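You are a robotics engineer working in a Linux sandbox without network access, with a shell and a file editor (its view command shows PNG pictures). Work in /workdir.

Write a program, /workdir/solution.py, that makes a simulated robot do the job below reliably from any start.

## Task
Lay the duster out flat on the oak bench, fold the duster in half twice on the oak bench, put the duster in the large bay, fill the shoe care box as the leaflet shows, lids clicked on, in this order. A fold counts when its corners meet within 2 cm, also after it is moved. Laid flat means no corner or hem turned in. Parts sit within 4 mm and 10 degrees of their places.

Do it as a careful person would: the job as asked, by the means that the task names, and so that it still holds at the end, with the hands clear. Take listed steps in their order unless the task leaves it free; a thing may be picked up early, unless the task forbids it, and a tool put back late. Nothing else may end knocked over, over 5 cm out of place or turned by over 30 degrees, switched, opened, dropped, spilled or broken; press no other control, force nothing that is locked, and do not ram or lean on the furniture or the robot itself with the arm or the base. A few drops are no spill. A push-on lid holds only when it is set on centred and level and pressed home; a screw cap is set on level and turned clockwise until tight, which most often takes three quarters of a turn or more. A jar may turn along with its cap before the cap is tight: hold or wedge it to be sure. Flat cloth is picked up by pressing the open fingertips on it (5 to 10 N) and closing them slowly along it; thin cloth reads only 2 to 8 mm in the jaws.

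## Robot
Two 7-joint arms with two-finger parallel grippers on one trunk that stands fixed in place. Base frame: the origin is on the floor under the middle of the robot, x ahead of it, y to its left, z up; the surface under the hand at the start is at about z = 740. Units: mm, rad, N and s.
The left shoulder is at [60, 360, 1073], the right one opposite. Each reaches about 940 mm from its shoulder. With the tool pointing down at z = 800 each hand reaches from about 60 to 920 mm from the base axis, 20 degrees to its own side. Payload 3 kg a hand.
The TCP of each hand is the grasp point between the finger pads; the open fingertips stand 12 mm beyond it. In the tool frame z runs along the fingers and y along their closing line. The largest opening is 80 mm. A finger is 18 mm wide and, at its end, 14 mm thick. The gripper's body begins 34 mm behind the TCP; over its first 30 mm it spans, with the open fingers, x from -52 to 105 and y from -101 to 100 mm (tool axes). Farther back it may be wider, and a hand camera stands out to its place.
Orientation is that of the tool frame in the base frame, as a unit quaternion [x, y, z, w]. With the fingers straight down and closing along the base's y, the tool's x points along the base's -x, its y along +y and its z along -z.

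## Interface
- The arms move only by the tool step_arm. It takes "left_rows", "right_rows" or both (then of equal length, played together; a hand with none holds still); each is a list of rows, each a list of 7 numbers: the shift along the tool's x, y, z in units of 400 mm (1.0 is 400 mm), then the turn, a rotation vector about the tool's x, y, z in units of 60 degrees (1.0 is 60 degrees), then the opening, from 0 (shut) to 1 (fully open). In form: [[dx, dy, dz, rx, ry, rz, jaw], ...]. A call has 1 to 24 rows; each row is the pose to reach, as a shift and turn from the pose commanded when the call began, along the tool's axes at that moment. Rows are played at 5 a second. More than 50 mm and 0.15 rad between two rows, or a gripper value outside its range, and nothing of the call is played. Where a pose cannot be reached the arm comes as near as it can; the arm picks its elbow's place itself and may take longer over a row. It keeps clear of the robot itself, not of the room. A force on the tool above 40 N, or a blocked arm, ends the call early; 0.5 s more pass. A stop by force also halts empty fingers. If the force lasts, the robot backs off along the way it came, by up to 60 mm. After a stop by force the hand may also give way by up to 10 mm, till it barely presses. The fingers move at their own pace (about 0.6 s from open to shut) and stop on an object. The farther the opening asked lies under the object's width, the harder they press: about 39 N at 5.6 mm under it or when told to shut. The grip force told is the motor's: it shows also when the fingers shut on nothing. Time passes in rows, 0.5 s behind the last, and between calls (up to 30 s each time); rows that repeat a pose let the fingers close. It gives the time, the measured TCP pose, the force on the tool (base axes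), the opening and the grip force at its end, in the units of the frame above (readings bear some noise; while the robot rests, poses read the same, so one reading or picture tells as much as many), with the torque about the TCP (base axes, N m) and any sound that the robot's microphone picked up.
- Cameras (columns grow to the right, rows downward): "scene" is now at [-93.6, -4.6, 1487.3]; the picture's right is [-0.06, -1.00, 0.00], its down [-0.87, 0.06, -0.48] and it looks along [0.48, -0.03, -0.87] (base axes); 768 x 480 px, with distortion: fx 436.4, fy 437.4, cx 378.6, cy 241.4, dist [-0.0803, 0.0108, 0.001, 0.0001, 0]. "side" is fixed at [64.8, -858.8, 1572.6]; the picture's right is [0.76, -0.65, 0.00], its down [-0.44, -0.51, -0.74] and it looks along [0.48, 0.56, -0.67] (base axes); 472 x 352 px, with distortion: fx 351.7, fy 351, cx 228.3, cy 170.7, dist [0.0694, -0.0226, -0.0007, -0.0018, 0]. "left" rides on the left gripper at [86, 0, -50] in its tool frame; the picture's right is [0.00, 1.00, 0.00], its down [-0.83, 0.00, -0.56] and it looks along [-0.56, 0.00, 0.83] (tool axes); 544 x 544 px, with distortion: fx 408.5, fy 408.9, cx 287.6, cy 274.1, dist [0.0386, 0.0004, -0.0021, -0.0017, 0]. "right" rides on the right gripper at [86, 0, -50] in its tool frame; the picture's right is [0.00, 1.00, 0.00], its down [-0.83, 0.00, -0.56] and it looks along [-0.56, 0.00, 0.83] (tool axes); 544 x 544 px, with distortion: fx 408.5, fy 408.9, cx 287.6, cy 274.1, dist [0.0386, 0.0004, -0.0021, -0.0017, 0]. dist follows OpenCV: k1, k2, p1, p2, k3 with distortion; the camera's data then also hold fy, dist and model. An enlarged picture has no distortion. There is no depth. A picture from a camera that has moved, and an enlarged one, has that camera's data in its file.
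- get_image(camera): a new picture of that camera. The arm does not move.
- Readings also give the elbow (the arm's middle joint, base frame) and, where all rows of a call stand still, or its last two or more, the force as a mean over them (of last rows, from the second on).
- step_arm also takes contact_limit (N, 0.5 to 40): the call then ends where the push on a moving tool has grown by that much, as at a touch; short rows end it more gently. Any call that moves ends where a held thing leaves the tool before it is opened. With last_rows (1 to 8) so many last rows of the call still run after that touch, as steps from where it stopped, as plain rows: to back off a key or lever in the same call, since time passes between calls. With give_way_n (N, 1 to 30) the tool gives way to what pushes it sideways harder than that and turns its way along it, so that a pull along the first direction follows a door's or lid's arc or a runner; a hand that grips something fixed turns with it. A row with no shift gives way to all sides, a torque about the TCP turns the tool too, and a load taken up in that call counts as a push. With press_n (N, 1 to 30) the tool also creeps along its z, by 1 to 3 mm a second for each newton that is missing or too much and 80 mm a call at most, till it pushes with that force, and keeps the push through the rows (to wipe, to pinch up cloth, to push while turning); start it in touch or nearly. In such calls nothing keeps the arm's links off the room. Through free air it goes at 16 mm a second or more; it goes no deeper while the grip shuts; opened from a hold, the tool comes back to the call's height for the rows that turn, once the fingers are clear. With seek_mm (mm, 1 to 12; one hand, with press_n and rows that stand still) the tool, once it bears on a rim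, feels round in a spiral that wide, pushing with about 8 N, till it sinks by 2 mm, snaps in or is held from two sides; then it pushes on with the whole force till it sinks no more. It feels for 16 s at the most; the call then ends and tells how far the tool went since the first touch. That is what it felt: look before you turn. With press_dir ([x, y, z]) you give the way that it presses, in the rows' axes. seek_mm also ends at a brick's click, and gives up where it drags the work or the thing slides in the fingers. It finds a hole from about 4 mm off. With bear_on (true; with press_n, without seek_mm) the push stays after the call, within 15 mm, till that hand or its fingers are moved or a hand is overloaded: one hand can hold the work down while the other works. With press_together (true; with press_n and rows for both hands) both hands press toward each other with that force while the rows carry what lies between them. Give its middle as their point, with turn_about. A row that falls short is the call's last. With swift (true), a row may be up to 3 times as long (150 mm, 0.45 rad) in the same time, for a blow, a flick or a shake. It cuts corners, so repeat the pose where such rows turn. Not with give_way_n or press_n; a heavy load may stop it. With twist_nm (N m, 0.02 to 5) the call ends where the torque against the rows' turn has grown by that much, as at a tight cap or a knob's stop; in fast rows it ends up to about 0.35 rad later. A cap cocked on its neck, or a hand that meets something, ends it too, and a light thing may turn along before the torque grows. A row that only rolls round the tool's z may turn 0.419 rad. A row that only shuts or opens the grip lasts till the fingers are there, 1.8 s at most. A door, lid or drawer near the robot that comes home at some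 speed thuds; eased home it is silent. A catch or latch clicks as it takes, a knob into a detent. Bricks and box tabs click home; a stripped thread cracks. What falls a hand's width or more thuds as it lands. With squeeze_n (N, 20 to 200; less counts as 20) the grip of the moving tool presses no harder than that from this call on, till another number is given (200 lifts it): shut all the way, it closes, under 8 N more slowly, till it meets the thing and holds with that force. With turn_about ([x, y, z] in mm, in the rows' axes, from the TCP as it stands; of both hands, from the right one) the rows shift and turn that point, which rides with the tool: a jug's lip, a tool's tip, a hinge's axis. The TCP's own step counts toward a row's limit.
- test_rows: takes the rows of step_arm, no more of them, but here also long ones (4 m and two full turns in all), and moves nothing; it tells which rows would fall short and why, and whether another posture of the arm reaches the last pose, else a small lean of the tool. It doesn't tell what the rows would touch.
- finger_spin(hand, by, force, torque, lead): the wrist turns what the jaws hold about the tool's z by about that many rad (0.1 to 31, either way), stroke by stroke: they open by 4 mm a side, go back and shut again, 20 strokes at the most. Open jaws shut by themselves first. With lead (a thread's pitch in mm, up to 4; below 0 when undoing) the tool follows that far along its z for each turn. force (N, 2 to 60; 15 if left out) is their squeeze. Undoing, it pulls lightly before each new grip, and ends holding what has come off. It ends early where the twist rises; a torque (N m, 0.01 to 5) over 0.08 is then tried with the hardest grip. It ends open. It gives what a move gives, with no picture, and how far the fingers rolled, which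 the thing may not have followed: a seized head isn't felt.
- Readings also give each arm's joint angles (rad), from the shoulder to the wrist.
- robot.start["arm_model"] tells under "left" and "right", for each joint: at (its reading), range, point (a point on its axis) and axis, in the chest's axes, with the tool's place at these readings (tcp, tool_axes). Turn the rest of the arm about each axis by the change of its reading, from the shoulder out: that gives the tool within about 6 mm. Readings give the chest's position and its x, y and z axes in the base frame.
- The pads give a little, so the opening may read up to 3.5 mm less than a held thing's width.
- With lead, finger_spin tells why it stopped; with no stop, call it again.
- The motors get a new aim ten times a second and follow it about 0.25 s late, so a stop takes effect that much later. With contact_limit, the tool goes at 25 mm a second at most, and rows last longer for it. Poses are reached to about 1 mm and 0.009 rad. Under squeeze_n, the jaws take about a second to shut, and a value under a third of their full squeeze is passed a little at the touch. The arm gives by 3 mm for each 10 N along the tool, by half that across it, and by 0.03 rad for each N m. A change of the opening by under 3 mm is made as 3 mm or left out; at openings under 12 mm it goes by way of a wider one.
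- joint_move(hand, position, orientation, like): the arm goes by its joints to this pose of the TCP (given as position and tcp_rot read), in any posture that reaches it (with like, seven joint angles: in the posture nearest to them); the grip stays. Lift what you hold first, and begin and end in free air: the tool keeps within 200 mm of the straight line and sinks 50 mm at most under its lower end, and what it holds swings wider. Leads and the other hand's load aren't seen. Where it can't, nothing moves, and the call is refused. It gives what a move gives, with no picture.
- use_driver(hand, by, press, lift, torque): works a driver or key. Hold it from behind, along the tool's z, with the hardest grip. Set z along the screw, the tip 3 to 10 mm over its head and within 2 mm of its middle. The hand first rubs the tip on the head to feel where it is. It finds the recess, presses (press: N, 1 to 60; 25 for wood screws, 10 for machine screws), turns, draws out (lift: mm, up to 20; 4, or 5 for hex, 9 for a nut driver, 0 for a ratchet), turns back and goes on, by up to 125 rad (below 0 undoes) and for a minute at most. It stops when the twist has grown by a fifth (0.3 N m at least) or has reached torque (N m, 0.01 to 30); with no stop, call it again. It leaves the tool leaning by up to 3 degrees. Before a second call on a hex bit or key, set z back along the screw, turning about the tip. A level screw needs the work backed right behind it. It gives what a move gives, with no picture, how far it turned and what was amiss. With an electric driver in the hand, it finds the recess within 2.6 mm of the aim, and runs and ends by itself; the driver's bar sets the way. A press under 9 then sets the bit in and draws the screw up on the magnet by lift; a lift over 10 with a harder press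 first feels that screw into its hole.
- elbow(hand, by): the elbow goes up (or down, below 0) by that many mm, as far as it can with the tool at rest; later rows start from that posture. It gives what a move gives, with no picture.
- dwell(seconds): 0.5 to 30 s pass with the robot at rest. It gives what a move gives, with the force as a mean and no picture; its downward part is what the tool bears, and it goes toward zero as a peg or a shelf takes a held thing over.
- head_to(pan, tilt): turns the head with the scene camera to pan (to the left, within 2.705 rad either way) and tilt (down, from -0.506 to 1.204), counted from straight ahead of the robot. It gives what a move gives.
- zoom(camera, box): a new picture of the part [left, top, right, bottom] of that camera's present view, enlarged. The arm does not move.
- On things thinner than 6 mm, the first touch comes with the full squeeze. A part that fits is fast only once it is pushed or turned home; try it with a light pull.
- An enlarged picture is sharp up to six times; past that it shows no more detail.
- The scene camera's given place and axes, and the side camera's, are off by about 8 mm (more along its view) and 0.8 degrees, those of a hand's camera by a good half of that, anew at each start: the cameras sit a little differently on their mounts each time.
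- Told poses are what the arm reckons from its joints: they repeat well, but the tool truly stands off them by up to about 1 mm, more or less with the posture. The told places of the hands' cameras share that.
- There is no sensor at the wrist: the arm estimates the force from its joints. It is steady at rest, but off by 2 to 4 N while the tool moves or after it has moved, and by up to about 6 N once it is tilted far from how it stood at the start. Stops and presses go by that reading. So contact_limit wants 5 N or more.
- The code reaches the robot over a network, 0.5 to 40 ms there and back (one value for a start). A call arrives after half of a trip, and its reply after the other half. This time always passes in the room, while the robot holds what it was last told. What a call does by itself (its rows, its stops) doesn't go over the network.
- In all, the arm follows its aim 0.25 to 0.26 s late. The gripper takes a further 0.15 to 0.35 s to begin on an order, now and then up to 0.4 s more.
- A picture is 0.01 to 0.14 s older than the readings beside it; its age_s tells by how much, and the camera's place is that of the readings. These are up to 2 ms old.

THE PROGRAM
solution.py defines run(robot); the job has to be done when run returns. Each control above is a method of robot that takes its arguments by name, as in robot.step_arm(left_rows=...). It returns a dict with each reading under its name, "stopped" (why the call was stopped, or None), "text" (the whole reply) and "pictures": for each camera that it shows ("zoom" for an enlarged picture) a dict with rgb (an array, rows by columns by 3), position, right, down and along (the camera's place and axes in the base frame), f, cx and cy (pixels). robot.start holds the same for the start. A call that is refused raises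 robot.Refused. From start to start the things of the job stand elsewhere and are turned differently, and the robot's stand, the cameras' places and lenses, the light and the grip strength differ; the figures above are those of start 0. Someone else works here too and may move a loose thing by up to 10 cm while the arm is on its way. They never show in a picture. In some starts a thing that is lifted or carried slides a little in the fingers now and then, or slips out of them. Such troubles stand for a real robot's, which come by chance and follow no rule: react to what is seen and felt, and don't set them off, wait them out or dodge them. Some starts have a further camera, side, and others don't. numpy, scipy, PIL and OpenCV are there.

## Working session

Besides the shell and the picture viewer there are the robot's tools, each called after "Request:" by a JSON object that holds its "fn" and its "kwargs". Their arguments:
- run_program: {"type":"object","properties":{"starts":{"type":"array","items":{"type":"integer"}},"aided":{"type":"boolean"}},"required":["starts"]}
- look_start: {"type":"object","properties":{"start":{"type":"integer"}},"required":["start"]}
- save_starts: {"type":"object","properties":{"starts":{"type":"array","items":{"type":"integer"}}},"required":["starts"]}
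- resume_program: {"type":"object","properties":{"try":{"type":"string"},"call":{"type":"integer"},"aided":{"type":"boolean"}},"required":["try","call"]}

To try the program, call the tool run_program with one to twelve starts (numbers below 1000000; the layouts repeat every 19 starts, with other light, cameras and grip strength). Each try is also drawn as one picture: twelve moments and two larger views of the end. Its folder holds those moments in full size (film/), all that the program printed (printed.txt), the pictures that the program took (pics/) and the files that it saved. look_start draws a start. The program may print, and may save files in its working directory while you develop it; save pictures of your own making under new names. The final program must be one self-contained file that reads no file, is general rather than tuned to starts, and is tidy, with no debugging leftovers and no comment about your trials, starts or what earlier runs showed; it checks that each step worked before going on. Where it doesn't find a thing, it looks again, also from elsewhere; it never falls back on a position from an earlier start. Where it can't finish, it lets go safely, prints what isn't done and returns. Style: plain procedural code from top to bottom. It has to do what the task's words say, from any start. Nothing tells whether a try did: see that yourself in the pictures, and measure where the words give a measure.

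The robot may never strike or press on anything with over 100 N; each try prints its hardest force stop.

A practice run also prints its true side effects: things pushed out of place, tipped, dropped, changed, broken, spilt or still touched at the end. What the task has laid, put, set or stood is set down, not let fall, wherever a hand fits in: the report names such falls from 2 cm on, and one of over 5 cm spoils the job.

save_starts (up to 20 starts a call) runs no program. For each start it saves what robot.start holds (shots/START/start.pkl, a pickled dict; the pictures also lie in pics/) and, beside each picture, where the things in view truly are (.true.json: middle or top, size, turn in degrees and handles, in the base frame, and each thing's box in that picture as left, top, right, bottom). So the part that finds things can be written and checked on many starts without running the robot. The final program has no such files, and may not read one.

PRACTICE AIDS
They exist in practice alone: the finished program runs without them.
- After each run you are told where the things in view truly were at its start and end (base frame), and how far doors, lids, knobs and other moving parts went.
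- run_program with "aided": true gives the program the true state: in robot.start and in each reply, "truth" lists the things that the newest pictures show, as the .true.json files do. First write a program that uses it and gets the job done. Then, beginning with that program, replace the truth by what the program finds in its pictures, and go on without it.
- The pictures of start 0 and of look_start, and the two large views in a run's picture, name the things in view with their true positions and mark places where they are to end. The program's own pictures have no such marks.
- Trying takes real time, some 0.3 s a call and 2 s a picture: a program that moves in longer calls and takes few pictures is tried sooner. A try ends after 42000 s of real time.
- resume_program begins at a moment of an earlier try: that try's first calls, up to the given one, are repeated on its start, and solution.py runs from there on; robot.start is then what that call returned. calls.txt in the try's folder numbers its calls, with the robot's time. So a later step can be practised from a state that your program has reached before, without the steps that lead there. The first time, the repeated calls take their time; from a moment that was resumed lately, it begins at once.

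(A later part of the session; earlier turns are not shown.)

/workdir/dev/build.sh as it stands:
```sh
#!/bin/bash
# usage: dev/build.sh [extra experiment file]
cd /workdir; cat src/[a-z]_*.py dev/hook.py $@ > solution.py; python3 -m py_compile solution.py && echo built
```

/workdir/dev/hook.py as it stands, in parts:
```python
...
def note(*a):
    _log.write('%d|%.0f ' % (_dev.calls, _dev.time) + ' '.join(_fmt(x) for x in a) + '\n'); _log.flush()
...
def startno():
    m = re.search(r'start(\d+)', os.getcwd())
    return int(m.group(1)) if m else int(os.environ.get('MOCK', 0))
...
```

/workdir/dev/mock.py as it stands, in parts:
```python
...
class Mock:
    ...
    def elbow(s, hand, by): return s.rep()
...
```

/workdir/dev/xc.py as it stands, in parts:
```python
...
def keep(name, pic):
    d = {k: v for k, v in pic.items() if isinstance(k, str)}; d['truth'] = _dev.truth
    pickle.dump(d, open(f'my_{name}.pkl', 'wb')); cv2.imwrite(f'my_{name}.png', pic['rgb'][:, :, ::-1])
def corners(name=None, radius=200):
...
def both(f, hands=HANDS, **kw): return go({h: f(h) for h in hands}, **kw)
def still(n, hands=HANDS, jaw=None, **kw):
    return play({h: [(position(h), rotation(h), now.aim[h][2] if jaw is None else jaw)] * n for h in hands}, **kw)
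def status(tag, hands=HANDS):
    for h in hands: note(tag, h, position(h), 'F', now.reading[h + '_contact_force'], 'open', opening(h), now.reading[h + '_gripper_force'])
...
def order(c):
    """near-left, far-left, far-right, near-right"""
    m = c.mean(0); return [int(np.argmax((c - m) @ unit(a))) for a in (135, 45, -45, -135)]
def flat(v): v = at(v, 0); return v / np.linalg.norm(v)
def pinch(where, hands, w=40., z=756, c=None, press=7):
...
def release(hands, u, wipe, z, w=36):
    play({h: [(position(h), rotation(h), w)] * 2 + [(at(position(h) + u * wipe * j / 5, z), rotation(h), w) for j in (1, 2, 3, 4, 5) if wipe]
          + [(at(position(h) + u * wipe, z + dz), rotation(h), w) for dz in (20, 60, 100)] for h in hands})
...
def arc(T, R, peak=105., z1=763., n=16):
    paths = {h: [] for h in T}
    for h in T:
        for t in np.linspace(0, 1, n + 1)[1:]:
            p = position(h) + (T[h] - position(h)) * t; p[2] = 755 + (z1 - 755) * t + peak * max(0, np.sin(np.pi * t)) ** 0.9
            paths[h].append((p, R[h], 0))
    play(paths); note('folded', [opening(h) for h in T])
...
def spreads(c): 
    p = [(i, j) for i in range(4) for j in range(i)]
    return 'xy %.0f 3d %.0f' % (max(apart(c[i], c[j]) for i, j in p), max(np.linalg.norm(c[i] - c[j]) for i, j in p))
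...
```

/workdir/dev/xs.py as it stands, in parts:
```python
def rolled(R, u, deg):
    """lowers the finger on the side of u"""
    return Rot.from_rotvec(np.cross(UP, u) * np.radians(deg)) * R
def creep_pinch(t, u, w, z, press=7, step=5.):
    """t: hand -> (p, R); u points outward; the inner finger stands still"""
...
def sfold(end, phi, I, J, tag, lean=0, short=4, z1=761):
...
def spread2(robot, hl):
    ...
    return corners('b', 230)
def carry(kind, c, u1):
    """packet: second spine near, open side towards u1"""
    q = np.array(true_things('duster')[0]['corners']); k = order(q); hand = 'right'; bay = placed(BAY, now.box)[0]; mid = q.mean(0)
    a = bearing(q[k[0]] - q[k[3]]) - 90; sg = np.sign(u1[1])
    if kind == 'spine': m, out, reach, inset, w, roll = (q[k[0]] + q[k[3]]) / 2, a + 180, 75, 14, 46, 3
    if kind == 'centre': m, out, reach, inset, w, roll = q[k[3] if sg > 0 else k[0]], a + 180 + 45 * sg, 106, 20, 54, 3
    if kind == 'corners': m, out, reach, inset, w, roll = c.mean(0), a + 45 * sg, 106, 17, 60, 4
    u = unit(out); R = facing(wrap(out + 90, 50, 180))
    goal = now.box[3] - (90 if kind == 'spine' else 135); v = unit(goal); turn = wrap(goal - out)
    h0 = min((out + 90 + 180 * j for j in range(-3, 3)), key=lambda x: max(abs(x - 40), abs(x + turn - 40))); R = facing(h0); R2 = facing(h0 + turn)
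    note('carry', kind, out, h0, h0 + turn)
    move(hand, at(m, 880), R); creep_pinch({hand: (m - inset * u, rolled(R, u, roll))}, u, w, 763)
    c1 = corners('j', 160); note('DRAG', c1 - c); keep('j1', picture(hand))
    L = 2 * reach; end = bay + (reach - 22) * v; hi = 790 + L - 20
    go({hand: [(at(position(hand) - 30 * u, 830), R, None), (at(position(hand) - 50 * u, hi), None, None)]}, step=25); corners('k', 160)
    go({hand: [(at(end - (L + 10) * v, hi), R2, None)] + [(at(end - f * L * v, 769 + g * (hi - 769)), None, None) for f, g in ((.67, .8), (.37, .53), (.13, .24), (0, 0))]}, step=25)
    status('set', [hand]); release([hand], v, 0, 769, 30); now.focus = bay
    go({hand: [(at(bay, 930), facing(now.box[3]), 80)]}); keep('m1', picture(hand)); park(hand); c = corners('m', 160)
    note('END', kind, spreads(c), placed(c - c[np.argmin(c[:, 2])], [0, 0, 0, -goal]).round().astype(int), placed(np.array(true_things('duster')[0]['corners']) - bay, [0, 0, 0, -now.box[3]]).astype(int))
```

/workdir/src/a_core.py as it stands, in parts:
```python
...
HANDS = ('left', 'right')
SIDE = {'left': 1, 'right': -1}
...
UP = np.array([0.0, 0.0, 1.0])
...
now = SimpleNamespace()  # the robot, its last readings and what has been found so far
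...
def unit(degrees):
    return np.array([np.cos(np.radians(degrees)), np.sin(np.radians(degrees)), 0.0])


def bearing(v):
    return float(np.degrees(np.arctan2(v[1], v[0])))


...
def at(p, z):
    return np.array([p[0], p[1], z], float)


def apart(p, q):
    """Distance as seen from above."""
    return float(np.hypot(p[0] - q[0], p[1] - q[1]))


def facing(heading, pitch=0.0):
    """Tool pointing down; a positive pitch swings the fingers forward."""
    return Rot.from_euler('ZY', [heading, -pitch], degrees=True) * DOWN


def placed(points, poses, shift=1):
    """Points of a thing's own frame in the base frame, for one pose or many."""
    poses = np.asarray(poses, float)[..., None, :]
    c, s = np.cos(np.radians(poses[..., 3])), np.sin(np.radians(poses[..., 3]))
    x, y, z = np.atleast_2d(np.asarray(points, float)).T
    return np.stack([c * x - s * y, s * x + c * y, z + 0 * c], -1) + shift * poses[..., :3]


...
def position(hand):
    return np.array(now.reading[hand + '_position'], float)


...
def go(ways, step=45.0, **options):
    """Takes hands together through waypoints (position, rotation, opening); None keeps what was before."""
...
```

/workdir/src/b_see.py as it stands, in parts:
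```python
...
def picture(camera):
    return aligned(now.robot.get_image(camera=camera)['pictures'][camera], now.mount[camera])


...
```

View /workdir/tmp/m.png

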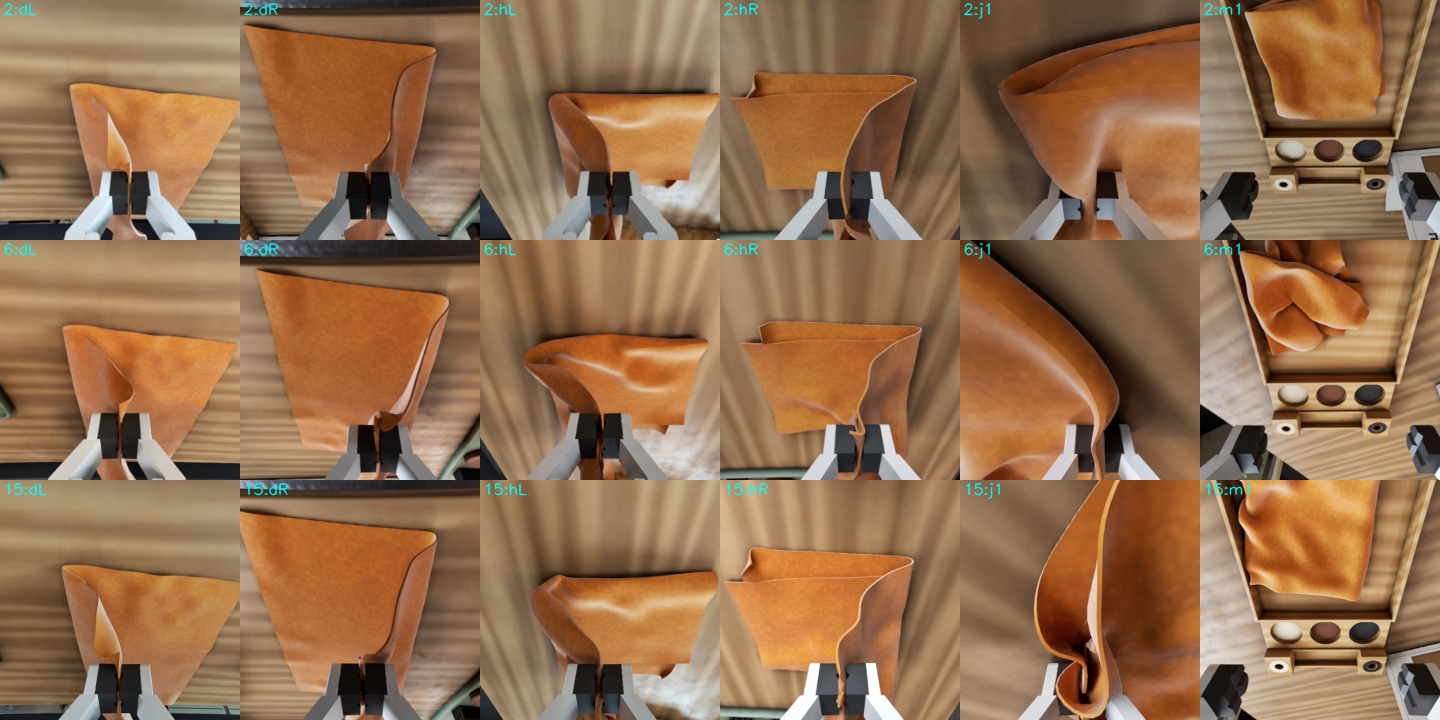

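View /workdir/runs/025_start0/film.png

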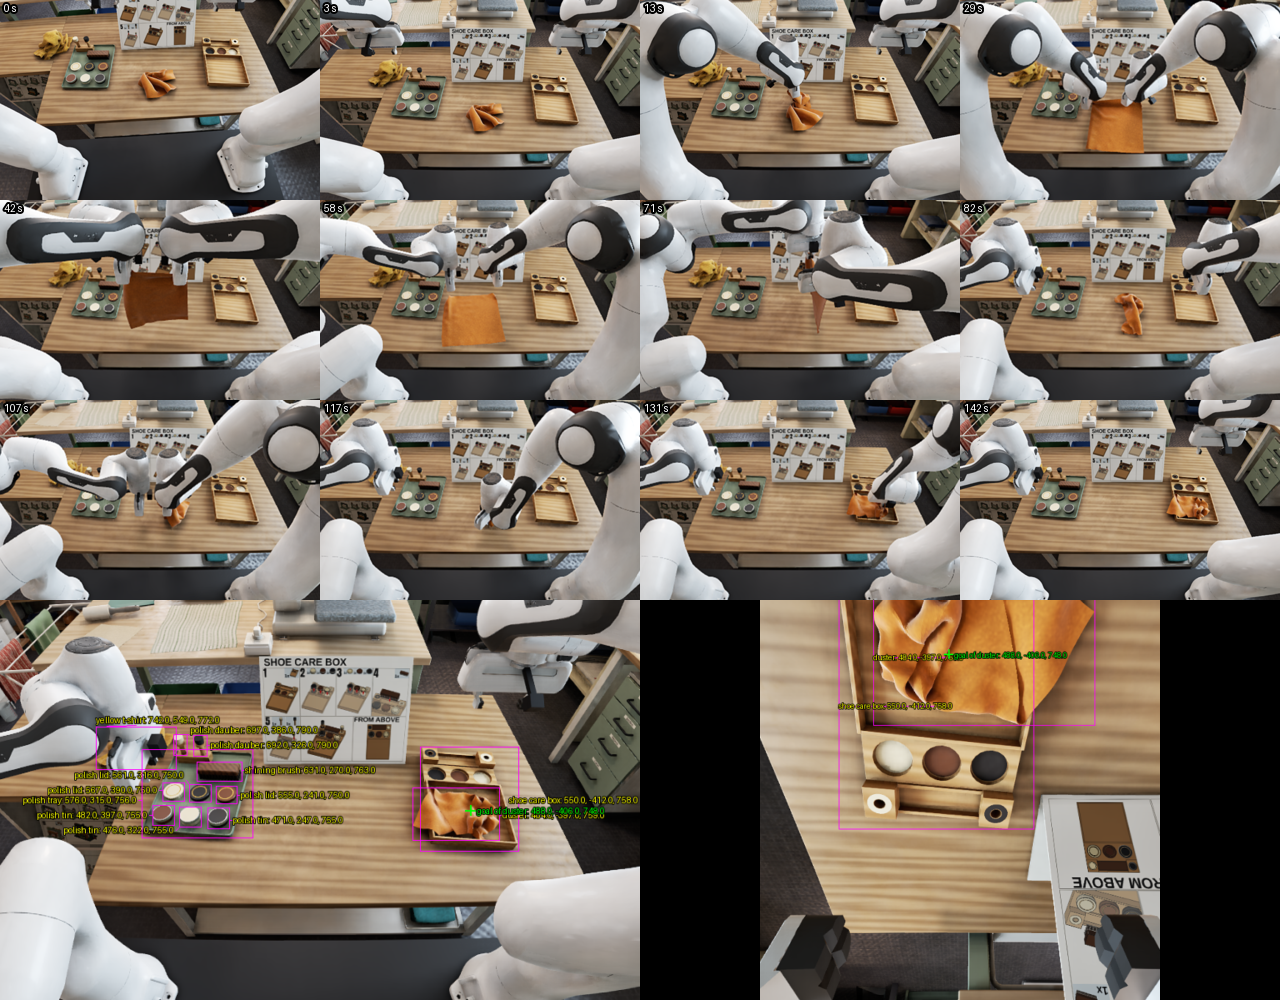

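```bash
cd /workdir && cat >> dev/xs.py <<'E'
def tidy():
    for h in HANDS:
        j = now.reading[h + '_joint angles']; note('joints', h, j, now.reading[h + '_elbow'])
        if abs(j[2]) > 0.7:
            now.reading = now.robot.elbow(hand=h, by=300); note('joints2', h, now.reading[h + '_joint angles'], now.reading[h + '_elbow'])
def away():
    both(lambda h: [(at(position(h), max(900, position(h)[2])), None, None), ([now.xf - 100, now.cy + SIDE[h] * 340, 960], facing(0), None)]); tidy()
def press_on(spots, z, jaw=0):
    go({h: [(at(p, z + 28), None, jaw), (at(p, z + 16), None, jaw)] for h, p in spots.items()})
    go({h: [(at(p, z), None, jaw)] for h, p in spots.items()}, step=8)
    still(3, list(spots), press_n=7); status('pressed', spots)
    go({h: [(position(h) + 50 * UP, None, None)] for h in spots})
def flap(c, short=27):
    k = order(c); far, near = ('right', 'left') if now.cy < 0 else ('left', 'right'); S = {far: 1, near: -1}
    I = {far: k[1], near: k[0]}; J = {far: k[2], near: k[3]}
    s = flat(c[k[1]] - c[k[0]]); u = unit(bearing(s) - 90); R = {h: facing(bearing(s)) for h in HANDS}
    where = lambda c, h, e: (c[I[h]] + (11 + e) * u - 14 * S[h] * s, R[h])
    both(lambda h: [(at(where(c, h, 0)[0], 880), R[h], 40)])
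    for h in HANDS: keep('c' + h[0], picture(h))
    pinch(where, HANDS, c=c); c = corners('d', 230)
    s = flat(c[k[2]] - c[k[3]]); u = unit(bearing(s) - 90); half = apart(position('left'), position('right')) / 2; m = (c[k[2]] + c[k[3]]) / 2
    arc({h: m - short * u + half * S[h] * s for h in HANDS}, {h: facing(bearing(s)) for h in HANDS}, z1=761)
    release(HANDS, u, 50, 759)
    return [I[far], J[far], I[near], J[near]], far, near
def rel(c, K): return (c[K[:3]] - c[K[3]]).round().astype(int)
def second(c, K, d=14, roll=2, short=8, w=44):
    held, free = K[:2], K[2:]; D = 'right'
    u = flat(c[K[1]] - c[K[3]]); s = unit(bearing(u) + 90); R = {h: facing(bearing(u) - 90 * SIDE[h]) for h in HANDS}
    t = {h: (c[held].mean(0) - 12 * u + (d if h == D else 130) * s, rolled(R[h], u, roll)) for h in HANDS}
    both(lambda h: [(at(t[h][0], 880), R[h], w)])
    for h in HANDS: keep('f' + h[0], picture(h))
    creep_pinch(t, u, w, 758)
    c1 = corners('g', 200); note('DRAG', (c1 - c)[K].round().astype(int))
    sfold(at([now.xf - 25, now.cy], 0), 90, {D: held}, {D: free}, 'h', z1=764, short=short)
E
python3 - <<'E'
s=open('/workdir/dev/xs.py').read()
s=s.replace("def carry(kind, c, u1):","def carry(kind, c, u1, K=None, w=46, roll=3, off=0):")
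s=s.replace("(q[k[0]] + q[k[3]]) / 2, a + 180, 75, 14, 46, 3","(q[k[0]] + q[k[3]]) / 2 + off * unit(a - 90), a + 180, 75, w / 2 - 9, w, roll")
s=s.replace("note('DRAG', c1 - c); keep('j1'","note('DRAG', (c1 - c)[K].round().astype(int)); keep('j1'")
s=s.replace("end = bay + (reach - 22) * v;","end = bay + (reach - 15) * v + off * unit(goal + 90);")
s=s.replace("placed(c - c[np.argmin(c[:, 2])], [0, 0, 0, -goal]).round().astype(int)","rel(placed(c, [0, 0, 0, out - goal]), K)")
open('/workdir/dev/xs.py','w').write(s)
E
cat > dev/x7.py <<'E'
STARTS = [0, 1, 2, 3, 6, 9, 11, 15]
def main(robot):
    V = STARTS.index(startno()); hl = (55, 80)[V % 2]; iron1 = V // 2 % 2; iron2 = V // 4; off = (0, 25, 25, 0, 25, 0, 0, 25)[V]
    note('VARIANT', hl, iron1, iron2, off)
    c = spread2(robot, hl); tidy()
    K, far, near = flap(c); c = corners(); note('ERR1', c[K[0]] - c[K[1]], c[K[2]] - c[K[3]])
    if iron1:
        press_on({far: c[K[1]] + [-9, 12, 0], near: c[K[3]] + [9, 12, 0]}, 757); c = corners(); note('ERR1', c[K[0]] - c[K[1]], c[K[2]] - c[K[3]])
    away(); c = corners('f', 200)
    second(c, K); c = corners(); note('ERR2', spreads(c), rel(c, K))
    if iron2: press_on({h: position(h) - [3, 0, 0] for h in HANDS}, 760)
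    away(); c = corners('i', 160)
    if iron2: note('ERR2', spreads(c), rel(c, K))
    carry('spine', c, unit(-90), K, off=off)
E
dev/build.sh dev/xc.py dev/xs.py dev/x7.py && for k in 0 9 15; do python3 dev/mock.py $k && tail -2 /tmp/mockrun/log.txt | cut -c1-200; done
```

```text
built
0 ok 89.4
62|89 END spine xy 410 3d 410 [[319,-258,0],[30,-288,0],[288,30,0]] [[52,564,-7],[-235,533,-7],[-205,245,-7],[83,275,-7]]
62|89 END real 0.26
9 ok 97.7
65|98 END spine xy 410 3d 410 [[398,-99,0],[149,-249,0],[249,149,0]] [[-175,377,-7],[-424,228,-7],[-274,-20,-7],[-26,129,-7]]
65|98 END real 0.28
15 ok 103.3
70|103 END spine xy 410 3d 410 [[378,-160,0],[109,-269,0],[269,109,0]] [[-156,369,-7],[-425,260,-7],[-316,-8,-7],[-47,100,-7]]
70|103 END real 0.26
```

Request:
{"fn": "run_program", "kwargs": {"starts": [0,1,2,3,6,9,11,15], "aided": true}}

```text
start 0: the program ran to its end; ended at 119 s after 62 calls; force stops 0; side effects: none; picture: runs/026_start0/film.png
truly, at the start (base frame, mm): duster middle [439.0, -38.0, 758.0], its own corners [[504.0, -127.0, 757.0], [449.0, -74.0, 741.0], [364.0, -21.0, 741.0], [402.0, -136.0, 746.0]], 27% lying open; oak bench top [645.0, -62.0, 740.0], turned -90.0 degrees; large bay top [488.0, -406.0, 748.0], turned -96.0 degrees; shoe care box middle [550.0, -412.0, 758.0], turned -96.0 degrees; polish tin middle [471.0, 247.0, 755.0], turned -94.0 degrees; polish tin middle [482.0, 397.0, 755.0], turned -94.0 degrees; polish tin middle [476.0, 322.0, 755.0], turned -94.0 degrees; polish dauber middle [692.0, 326.0, 790.0], turned -94.0 degrees; polish dauber middle [697.0, 386.0, 790.0], turned -94.0 degrees; shining brush middle [631.0, 270.0, 763.0], turned -94.0 degrees; polish lid middle [561.0,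 316.0, 750.0], turned -94.0 degrees; polish lid middle [555.0, 241.0, 750.0], turned -94.0 degrees; polish lid middle [567.0, 390.0, 750.0], turned -94.0 degrees; polish tray middle [576.0, 315.0, 756.0], turned -94.0 degrees; shoe care leaflet middle [775.0, -62.0, 873.0], turned -90.0 degrees
truly, at the end (base frame, mm): duster middle [488.0, -422.0, 762.0], its own corners [[570.0, -358.0, 763.0], [526.0, -407.0, 749.0], [553.0, -395.0, 749.0], [546.0, -386.0, 749.0]], 23% lying open; oak bench top [645.0, -62.0, 740.0], turned -90.0 degrees; large bay top [488.0, -406.0, 748.0], turned -96.0 degrees; shoe care box middle [550.0, -412.0, 758.0], turned -96.0 degrees; polish tin middle [471.0, 247.0, 755.0], turned -94.0 degrees; polish tin middle [482.0, 397.0, 755.0], turned -94.0 degrees; polish tin middle [476.0, 322.0, 755.0], turned -94.0 degrees; polish dauber middle [692.0, 326.0, 790.0], turned -94.0 degrees; polish dauber middle [697.0, 386.0, 790.0], turned -94.0 degrees; shining brush middle [631.0, 270.0, 763.0], turned -94.0 degrees; polish lid middle [561.0, 316.0, 750.0], turned -94.0 degrees; polish lid middle [555.0, 241.0, 750.0], turned -94.0 degrees; polish lid middle [567.0, 390.0, 750.0], turned -94.0 degrees; polish tray middle [576.0, 315.0, 756.0], turned -94.0 degrees; yellow t-shirt middle [742.0, 549.0, 772.0], its own corners (two of the hem, then the upper outer ends) [[821.0, 553.0, 741.0], [749.0, 545.0, 741.0], [693.0, 648.0, 741.0], [796.0, 472.0, 741.0]], the middle of its top edge [658.0, 572.0, 745.0], 20% lying open

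start 1: the program ran to its end; ended at 63 s after 37 calls; force stops 0; side effects: none; picture: runs/026_start1/film.png
truly, at the start (base frame, mm): duster middle [539.0, -138.0, 758.0], its own corners [[604.0, -227.0, 757.0], [549.0, -174.0, 741.0], [464.0, -121.0, 741.0], [502.0, -236.0, 746.0]], 27% lying open; oak bench top [745.0, -162.0, 740.0], turned -90.0 degrees; large bay top [546.0, -499.0, 748.0], turned -82.0 degrees; shoe care box middle [608.0, -490.0, 758.0], turned -82.0 degrees; polish tin middle [563.0, 116.0, 755.0], turned -91.0 degrees; polish tin middle [564.0, 266.0, 755.0], turned -91.0 degrees; polish tin middle [564.0, 191.0, 755.0], turned -91.0 degrees; polish dauber middle [779.0, 209.0, 790.0], turned -91.0 degrees; polish dauber middle [779.0, 269.0, 790.0], turned -91.0 degrees; shining brush middle [721.0, 149.0, 763.0], turned -91.0 degrees; polish lid middle [649.0, 190.0, 750.0], turned -91.0 degrees; polish lid middle [648.0, 115.0, 750.0], turned -91.0 degrees; polish lid middle [649.0, 265.0, 750.0], turned -91.0 degrees; polish tray middle [664.0, 190.0, 756.0], turned -91.0 degrees
truly, at the end (base frame, mm): duster middle [525.0, -200.0, 742.0], its own corners [[665.0, -263.0, 763.0], [383.0, -260.0, 761.0], [380.0, -273.0, 745.0], [671.0, -265.0, 741.0]], 50% lying open; oak bench top [745.0, -162.0, 740.0], turned -90.0 degrees; large bay top [546.0, -499.0, 748.0], turned -82.0 degrees; shoe care box middle [608.0, -490.0, 758.0], turned -82.0 degrees; polish tin middle [563.0, 116.0, 755.0], turned -91.0 degrees; polish tin middle [564.0, 266.0, 755.0], turned -91.0 degrees; polish tin middle [564.0, 191.0, 755.0], turned -91.0 degrees; polish dauber middle [779.0, 209.0, 790.0], turned -91.0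 degrees; polish dauber middle [779.0, 269.0, 790.0], turned -91.0 degrees; shining brush middle [721.0, 149.0, 763.0], turned -91.0 degrees; polish lid middle [649.0, 190.0, 750.0], turned -91.0 degrees; polish lid middle [648.0, 115.0, 750.0], turned -91.0 degrees; polish lid middle [649.0, 265.0, 750.0], turned -91.0 degrees; shoe care leaflet middle [884.0, -172.0, 873.0], turned -92.0 degrees

start 2: the program ran to its end; ended at 134 s after 67 calls; force stops 0; side effects: none; picture: runs/026_start2/film.png
truly, at the start (base frame, mm): duster middle [539.0, 62.0, 758.0], its own corners [[604.0, -27.0, 757.0], [549.0, 26.0, 741.0], [464.0, 79.0, 741.0], [502.0, -36.0, 746.0]], 27% lying open; oak bench top [745.0, 38.0, 740.0], turned -90.0 degrees; large bay top [617.0, -260.0, 748.0], turned -98.0 degrees; shoe care box middle [679.0, -268.0, 758.0], turned -98.0 degrees; polish tin middle [560.0, 293.0, 755.0], turned -90.0 degrees; polish tin middle [560.0, 443.0, 755.0], turned -90.0 degrees; polish tin middle [560.0, 368.0, 755.0], turned -90.0 degrees; polish dauber middle [775.0, 388.0, 790.0], turned -90.0 degrees; polish dauber middle [775.0, 448.0, 790.0], turned -90.0 degrees; shining brush middle [718.0, 328.0, 763.0], turned -90.0 degrees; polish lid middle [645.0, 368.0, 750.0], turned -90.0 degrees; polish lid middle [645.0, 293.0, 750.0], turned -90.0 degrees; polish lid middle [645.0, 443.0, 750.0], turned -90.0 degrees; shoe care leaflet middle [875.0, 38.0, 873.0], turned -90.0 degrees
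truly, at the end (base frame, mm): duster middle [630.0, -269.0, 759.0], its own corners [[714.0, -226.0, 749.0], [672.0, -254.0, 749.0], [692.0, -243.0, 749.0], [687.0, -215.0, 749.0]], 24% lying open; oak bench top [745.0, 38.0, 740.0], turned -90.0 degrees; large bay top [617.0, -260.0, 748.0], turned -98.0 degrees; shoe care box middle [679.0, -268.0, 758.0], turned -98.0 degrees; polish tin middle [560.0, 293.0, 755.0], turned -90.0 degrees; polish tin middle [560.0, 443.0, 755.0], turned -90.0 degrees; polish tin middle [560.0, 368.0, 755.0], turned -90.0 degrees; polish dauber middle [775.0, 388.0, 790.0], turned -90.0 degrees; polish dauber middle [775.0, 448.0, 790.0], turned -90.0 degrees; shining brush middle [718.0, 328.0, 763.0], turned -90.0 degrees; polish lid middle [645.0, 368.0, 750.0], turned -90.0 degrees; polish lid middle [645.0, 293.0, 750.0], turned -90.0 degrees; polish lid middle [645.0, 443.0, 750.0], turned -90.0 degrees; polish tray middle [660.0, 368.0, 756.0], turned -90.0 degrees; yellow t-shirt middle [842.0, 649.0, 772.0], its own corners (two of the hem, then the upper outer ends) [[921.0, 653.0, 741.0], [849.0, 645.0, 741.0], [793.0, 748.0, 741.0], [896.0, 572.0, 741.0]], the middle of its top edge [758.0, 672.0, 745.0], 20% lying open

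start 3: the program ran to its end; ended at 131 s after 67 calls; force stops 0; side effects: none; picture: runs/026_start3/film.png
truly, at the start (base frame, mm): duster middle [539.0, -38.0, 758.0], its own corners [[604.0, -127.0, 757.0], [549.0, -74.0, 741.0], [464.0, -21.0, 741.0], [502.0, -136.0, 746.0]], 27% lying open; oak bench top [745.0, -62.0, 740.0], turned -90.0 degrees; large bay top [568.0, -354.0, 748.0], turned -105.0 degrees; shoe care box middle [629.0, -370.0, 758.0], turned -105.0 degrees; polish tin middle [574.0, 218.0, 755.0], turned -91.0 degrees; polish tin middle [576.0, 368.0, 755.0], turned -91.0 degrees; polish tin middle [575.0, 293.0, 755.0], turned -91.0 degrees; polish dauber middle [790.0, 310.0, 790.0], turned -91.0 degrees; polish dauber middle [791.0, 370.0, 790.0], turned -91.0 degrees; shining brush middle [733.0, 251.0, 763.0], turned -91.0 degrees; polish lid middle [660.0, 292.0, 750.0], turned -91.0 degrees; polish lid middle [659.0, 217.0, 750.0], turned -91.0 degrees; polish lid middle [661.0, 367.0, 750.0], turned -91.0 degrees; polish tray middle [675.0, 292.0, 756.0], turned -91.0 degrees; shoe care leaflet middle [875.0, -62.0, 873.0], turned -90.0 degrees
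truly, at the end (base frame, mm): duster middle [581.0, -11.0, 745.0], its own corners [[649.0, -75.0, 773.0], [627.0, -70.0, 741.0], [648.0, -80.0, 741.0], [645.0, -70.0, 743.0]], 26% lying open; oak bench top [745.0, -62.0, 740.0], turned -90.0 degrees; large bay top [568.0, -354.0, 748.0], turned -105.0 degrees; shoe care box middle [629.0, -370.0, 758.0], turned -105.0 degrees; polish tin middle [574.0, 218.0, 755.0], turned -91.0 degrees; polish tin middle [576.0, 368.0, 755.0], turned -91.0 degrees; polish tin middle [575.0, 293.0, 755.0], turned -91.0 degrees; polish dauber middle [790.0, 310.0, 790.0], turned -91.0 degrees; polish dauber middle [791.0, 370.0, 790.0], turned -91.0 degrees; shining brush middle [733.0, 251.0, 763.0], turned -91.0 degrees; polish lid middle [660.0, 292.0, 750.0], turned -91.0 degrees; polish lid middle [659.0, 217.0, 750.0], turned -91.0 degrees; polish lid middle [661.0, 367.0, 750.0], turned -91.0 degrees; polish tray middle [675.0, 292.0, 756.0], turned -91.0 degrees; yellow t-shirt middle [842.0, 549.0, 772.0], its own corners (two of the hem, then the upper outer ends) [[921.0, 553.0, 741.0], [849.0, 545.0, 741.0], [793.0, 648.0, 741.0], [896.0, 472.0, 741.0]], the middle of its top edge [758.0, 572.0, 745.0], 20% lying open

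start 6: the program ran to its end; ended at 130 s after 67 calls; force stops 0; side effects: none; picture: runs/026_start6/film.png
truly, at the start (base frame, mm): duster middle [439.0, 12.0, 758.0], its own corners [[504.0, -77.0, 757.0], [449.0, -24.0, 741.0], [364.0, 29.0, 741.0], [402.0, -86.0, 746.0]], 27% lying open; oak bench top [645.0, -12.0, 740.0], turned -90.0 degrees; large bay top [481.0, -314.0, 748.0], turned -121.0 degrees; shoe care box middle [535.0, -346.0, 758.0], turned -121.0 degrees; polish tin middle [474.0, 269.0, 755.0], turned -90.0 degrees; polish tin middle [473.0, 419.0, 755.0], turned -90.0 degrees; polish tin middle [473.0, 344.0, 755.0], turned -90.0 degrees; polish dauber middle [688.0, 366.0, 790.0], turned -90.0 degrees; polish dauber middle [688.0, 426.0, 790.0], turned -90.0 degrees; shining brush middle [632.0, 305.0, 763.0], turned -90.0 degrees; polish lid middle [558.0, 344.0, 750.0], turned -90.0 degrees; polish lid middle [559.0, 269.0, 750.0], turned -90.0 degrees; polish lid middle [558.0, 419.0, 750.0], turned -90.0 degrees; polish tray middle [573.0, 345.0, 756.0], turned -90.0 degrees; shoe care leaflet middle [775.0, -12.0, 873.0], turned -90.0 degrees
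truly, at the end (base frame, mm): duster middle [481.0, -340.0, 761.0], its own corners [[585.0, -318.0, 759.0], [537.0, -344.0, 749.0], [553.0, -340.0, 749.0], [580.0, -319.0, 749.0]], 25% lying open; oak bench top [645.0, -12.0, 740.0], turned -90.0 degrees; large bay top [481.0, -314.0, 748.0], turned -121.0 degrees; shoe care box middle [535.0, -346.0, 758.0], turned -121.0 degrees; polish tin middle [474.0, 269.0, 755.0], turned -90.0 degrees; polish tin middle [473.0, 419.0, 755.0], turned -90.0 degrees; polish tin middle [473.0, 344.0, 755.0], turned -90.0 degrees; polish dauber middle [688.0, 366.0, 790.0], turned -90.0 degrees; polish dauber middle [688.0, 426.0, 790.0], turned -90.0 degrees; shining brush middle [632.0, 305.0, 763.0], turned -90.0 degrees; polish lid middle [558.0, 344.0, 750.0], turned -90.0 degrees; polish lid middle [559.0, 269.0, 750.0], turned -90.0 degrees; polish lid middle [558.0, 419.0, 750.0], turned -90.0 degrees; polish tray middle [573.0, 345.0, 756.0], turned -90.0 degrees; yellow t-shirt middle [742.0, 599.0, 772.0], its own corners (two of the hem, then the upper outer ends) [[821.0, 603.0, 741.0], [749.0, 595.0, 741.0], [693.0, 698.0, 741.0], [796.0, 522.0, 741.0]], the middle of its top edge [658.0, 622.0, 745.0], 20% lying open

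start 9: the program ran to its end; ended at 132 s after 66 calls; force stops 0; side effects: none; picture: runs/026_start9/film.png
truly, at the start (base frame, mm): duster middle [489.0, 62.0, 758.0], its own corners [[554.0, -27.0, 757.0], [499.0, 26.0, 741.0], [414.0, 79.0, 741.0], [452.0, -36.0, 746.0]], 27% lying open; oak bench top [695.0, 38.0, 740.0], turned -90.0 degrees; large bay top [555.0, -264.0, 748.0], turned -121.0 degrees; shoe care box middle [609.0, -296.0, 758.0], turned -121.0 degrees; polish tin middle [538.0, 334.0, 755.0], turned -93.0 degrees; polish tin middle [546.0, 484.0, 755.0], turned -93.0 degrees; polish tin middle [542.0, 409.0, 755.0], turned -93.0 degrees; polish dauber middle [758.0, 418.0, 790.0], turned -93.0 degrees; polish dauber middle [761.0, 478.0, 790.0], turned -93.0 degrees; shining brush middle [698.0, 361.0, 763.0], turned -93.0 degrees; polish lid middle [627.0, 405.0, 750.0], turned -93.0 degrees; polish lid middle [623.0, 330.0, 750.0], turned -93.0 degrees; polish lid middle [631.0, 480.0, 750.0], turned -93.0 degrees; polish tray middle [642.0, 404.0, 756.0], turned -93.0 degrees; shoe care leaflet middle [835.0, 43.0, 873.0], turned -90.0 degrees
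truly, at the end (base frame, mm): duster middle [545.0, -273.0, 760.0], its own corners [[644.0, -250.0, 751.0], [593.0, -288.0, 749.0], [612.0, -269.0, 750.0], [626.0, -259.0, 751.0]], 24% lying open; oak bench top [695.0, 38.0, 740.0], turned -90.0 degrees; large bay top [555.0, -264.0, 748.0], turned -121.0 degrees; shoe care box middle [609.0, -296.0, 758.0], turned -121.0 degrees; polish tin middle [538.0, 334.0, 755.0], turned -93.0 degrees; polish tin middle [546.0, 484.0, 755.0], turned -93.0 degrees; polish tin middle [542.0, 409.0, 755.0], turned -93.0 degrees; polish dauber middle [758.0, 418.0, 790.0], turned -93.0 degrees; polish dauber middle [761.0, 478.0, 790.0], turned -93.0 degrees; shining brush middle [698.0, 361.0, 763.0], turned -93.0 degrees; polish lid middle [627.0, 405.0, 750.0], turned -93.0 degrees; polish lid middle [623.0, 330.0, 750.0], turned -93.0 degrees; polish lid middle [631.0, 480.0, 750.0], turned -93.0 degrees; polish tray middle [642.0, 404.0, 756.0], turned -93.0 degrees; yellow t-shirt middle [792.0, 649.0, 772.0], its own corners (two of the hem, then the upper outer ends) [[871.0, 653.0, 741.0], [799.0, 645.0, 741.0], [743.0, 748.0, 741.0], [846.0, 572.0, 741.0]], the middle of its top edge [708.0, 672.0, 745.0], 20% lying open

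start 11: the program ran to its end; ended at 119 s after 71 calls; force stops 0; side effects: none; picture: runs/026_start11/film.png
truly, at the start (base frame, mm): duster middle [439.0, -88.0, 758.0], its own corners [[504.0, -177.0, 757.0], [449.0, -124.0, 741.0], [364.0, -71.0, 741.0], [402.0, -186.0, 746.0]], 27% lying open; oak bench top [645.0, -112.0, 740.0], turned -90.0 degrees; large bay top [478.0, -354.0, 748.0], turned -117.0 degrees; shoe care box middle [534.0, -382.0, 758.0], turned -117.0 degrees; polish tin middle [478.0, 170.0, 755.0], turned -87.0 degrees; polish tin middle [470.0, 319.0, 755.0], turned -87.0 degrees; polish tin middle [474.0, 245.0, 755.0], turned -87.0 degrees; polish dauber middle [688.0, 276.0, 790.0], turned -87.0 degrees; polish dauber middle [685.0, 336.0, 790.0], turned -87.0 degrees; shining brush middle [634.0, 213.0, 763.0], turned -87.0 degrees; polish lid middle [559.0, 249.0, 750.0], turned -87.0 degrees; polish lid middle [563.0, 174.0, 750.0], turned -87.0 degrees; polish lid middle [555.0, 324.0, 750.0], turned -87.0 degrees; polish tray middle [574.0, 250.0, 756.0], turned -87.0 degrees; shoe care leaflet middle [775.0, -112.0, 873.0], turned -90.0 degrees
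truly, at the end (base frame, mm): duster middle [458.0, -370.0, 762.0], its own corners [[541.0, -340.0, 754.0], [499.0, -352.0, 749.0], [506.0, -291.0, 749.0], [400.0, -373.0, 769.0]], 24% lying open; oak bench top [645.0, -112.0, 740.0], turned -90.0 degrees; large bay top [478.0, -354.0, 748.0], turned -117.0 degrees; shoe care box middle [534.0, -382.0, 758.0], turned -117.0 degrees; polish tin middle [478.0, 170.0, 755.0], turned -87.0 degrees; polish tin middle [470.0, 319.0, 755.0], turned -87.0 degrees; polish tin middle [474.0, 245.0, 755.0], turned -87.0 degrees; polish dauber middle [688.0, 276.0, 790.0], turned -87.0 degrees; polish dauber middle [685.0, 336.0, 790.0], turned -87.0 degrees; shining brush middle [634.0, 213.0, 763.0], turned -87.0 degrees; polish lid middle [559.0, 249.0, 750.0], turned -87.0 degrees; polish lid middle [563.0, 174.0, 750.0], turned -87.0 degrees; polish lid middle [555.0, 324.0, 750.0], turned -87.0 degrees; polish tray middle [574.0, 250.0, 756.0], turned -87.0 degrees; yellow t-shirt middle [742.0, 499.0, 772.0], its own corners (two of the hem, then the upper outer ends) [[821.0, 503.0, 741.0], [749.0, 495.0, 741.0], [693.0, 598.0, 741.0], [797.0, 422.0, 741.0]], the middle of its top edge [658.0, 522.0, 745.0], 20% lying open; shoe care leaflet middle [775.0, -112.0, 873.0], turned -90.0 degrees

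start 15: the program ran to its end; ended at 135 s after 71 calls; force stops 0; side effects: none; picture: runs/026_start15/film.png
truly, at the start (base frame, mm): duster middle [589.0, 12.0, 758.0], its own corners [[654.0, -77.0, 757.0], [599.0, -23.0, 741.0], [514.0, 29.0, 741.0], [552.0, -86.0, 746.0]], 27% lying open; oak bench top [795.0, -12.0, 740.0], turned -90.0 degrees; large bay top [605.0, -251.0, 748.0], turned -112.0 degrees; shoe care box middle [664.0, -274.0, 758.0], turned -112.0 degrees; polish tin middle [608.0, 295.0, 755.0], turned -98.0 degrees; polish tin middle [629.0, 443.0, 755.0], turned -98.0 degrees; polish tin middle [619.0, 369.0, 755.0], turned -98.0 degrees; polish dauber middle [835.0, 359.0, 790.0], turned -98.0 degrees; polish dauber middle [843.0, 418.0, 790.0], turned -98.0 degrees; shining brush middle [770.0, 307.0, 763.0], turned -98.0 degrees; polish lid middle [703.0, 357.0, 750.0], turned -98.0 degrees; polish lid middle [692.0, 283.0, 750.0], turned -98.0 degrees; polish lid middle [713.0, 431.0, 750.0], turned -98.0 degrees; polish tray middle [718.0, 355.0, 756.0], turned -98.0 degrees
truly, at the end (base frame, mm): duster middle [618.0, -258.0, 753.0], its own corners [[708.0, -236.0, 768.0], [691.0, -241.0, 749.0], [711.0, -229.0, 750.0], [709.0, -228.0, 752.0]], 26% lying open; oak bench top [795.0, -12.0, 740.0], turned -90.0 degrees; large bay top [605.0, -251.0, 748.0], turned -112.0 degrees; shoe care box middle [664.0, -274.0, 758.0], turned -112.0 degrees; polish tin middle [608.0, 295.0, 755.0], turned -98.0 degrees; polish tin middle [629.0, 443.0, 755.0], turned -98.0 degrees; polish tin middle [619.0, 369.0, 755.0], turned -98.0 degrees; polish dauber middle [835.0, 359.0, 790.0], turned -98.0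 degrees; polish dauber middle [843.0, 418.0, 790.0], turned -98.0 degrees; shining brush middle [770.0, 307.0, 763.0], turned -98.0 degrees; polish lid middle [703.0, 357.0, 750.0], turned -98.0 degrees; polish lid middle [692.0, 283.0, 750.0], turned -98.0 degrees; polish lid middle [713.0, 431.0, 750.0], turned -98.0 degrees; polish tray middle [718.0, 355.0, 756.0], turned -98.0 degrees; yellow t-shirt middle [892.0, 599.0, 772.0], its own corners (two of the hem, then the upper outer ends) [[971.0, 604.0, 741.0], [899.0, 595.0, 741.0], [843.0, 698.0, 741.0], [946.0, 522.0, 741.0]], the middle of its top edge [808.0, 622.0, 745.0], 20% lying open
```

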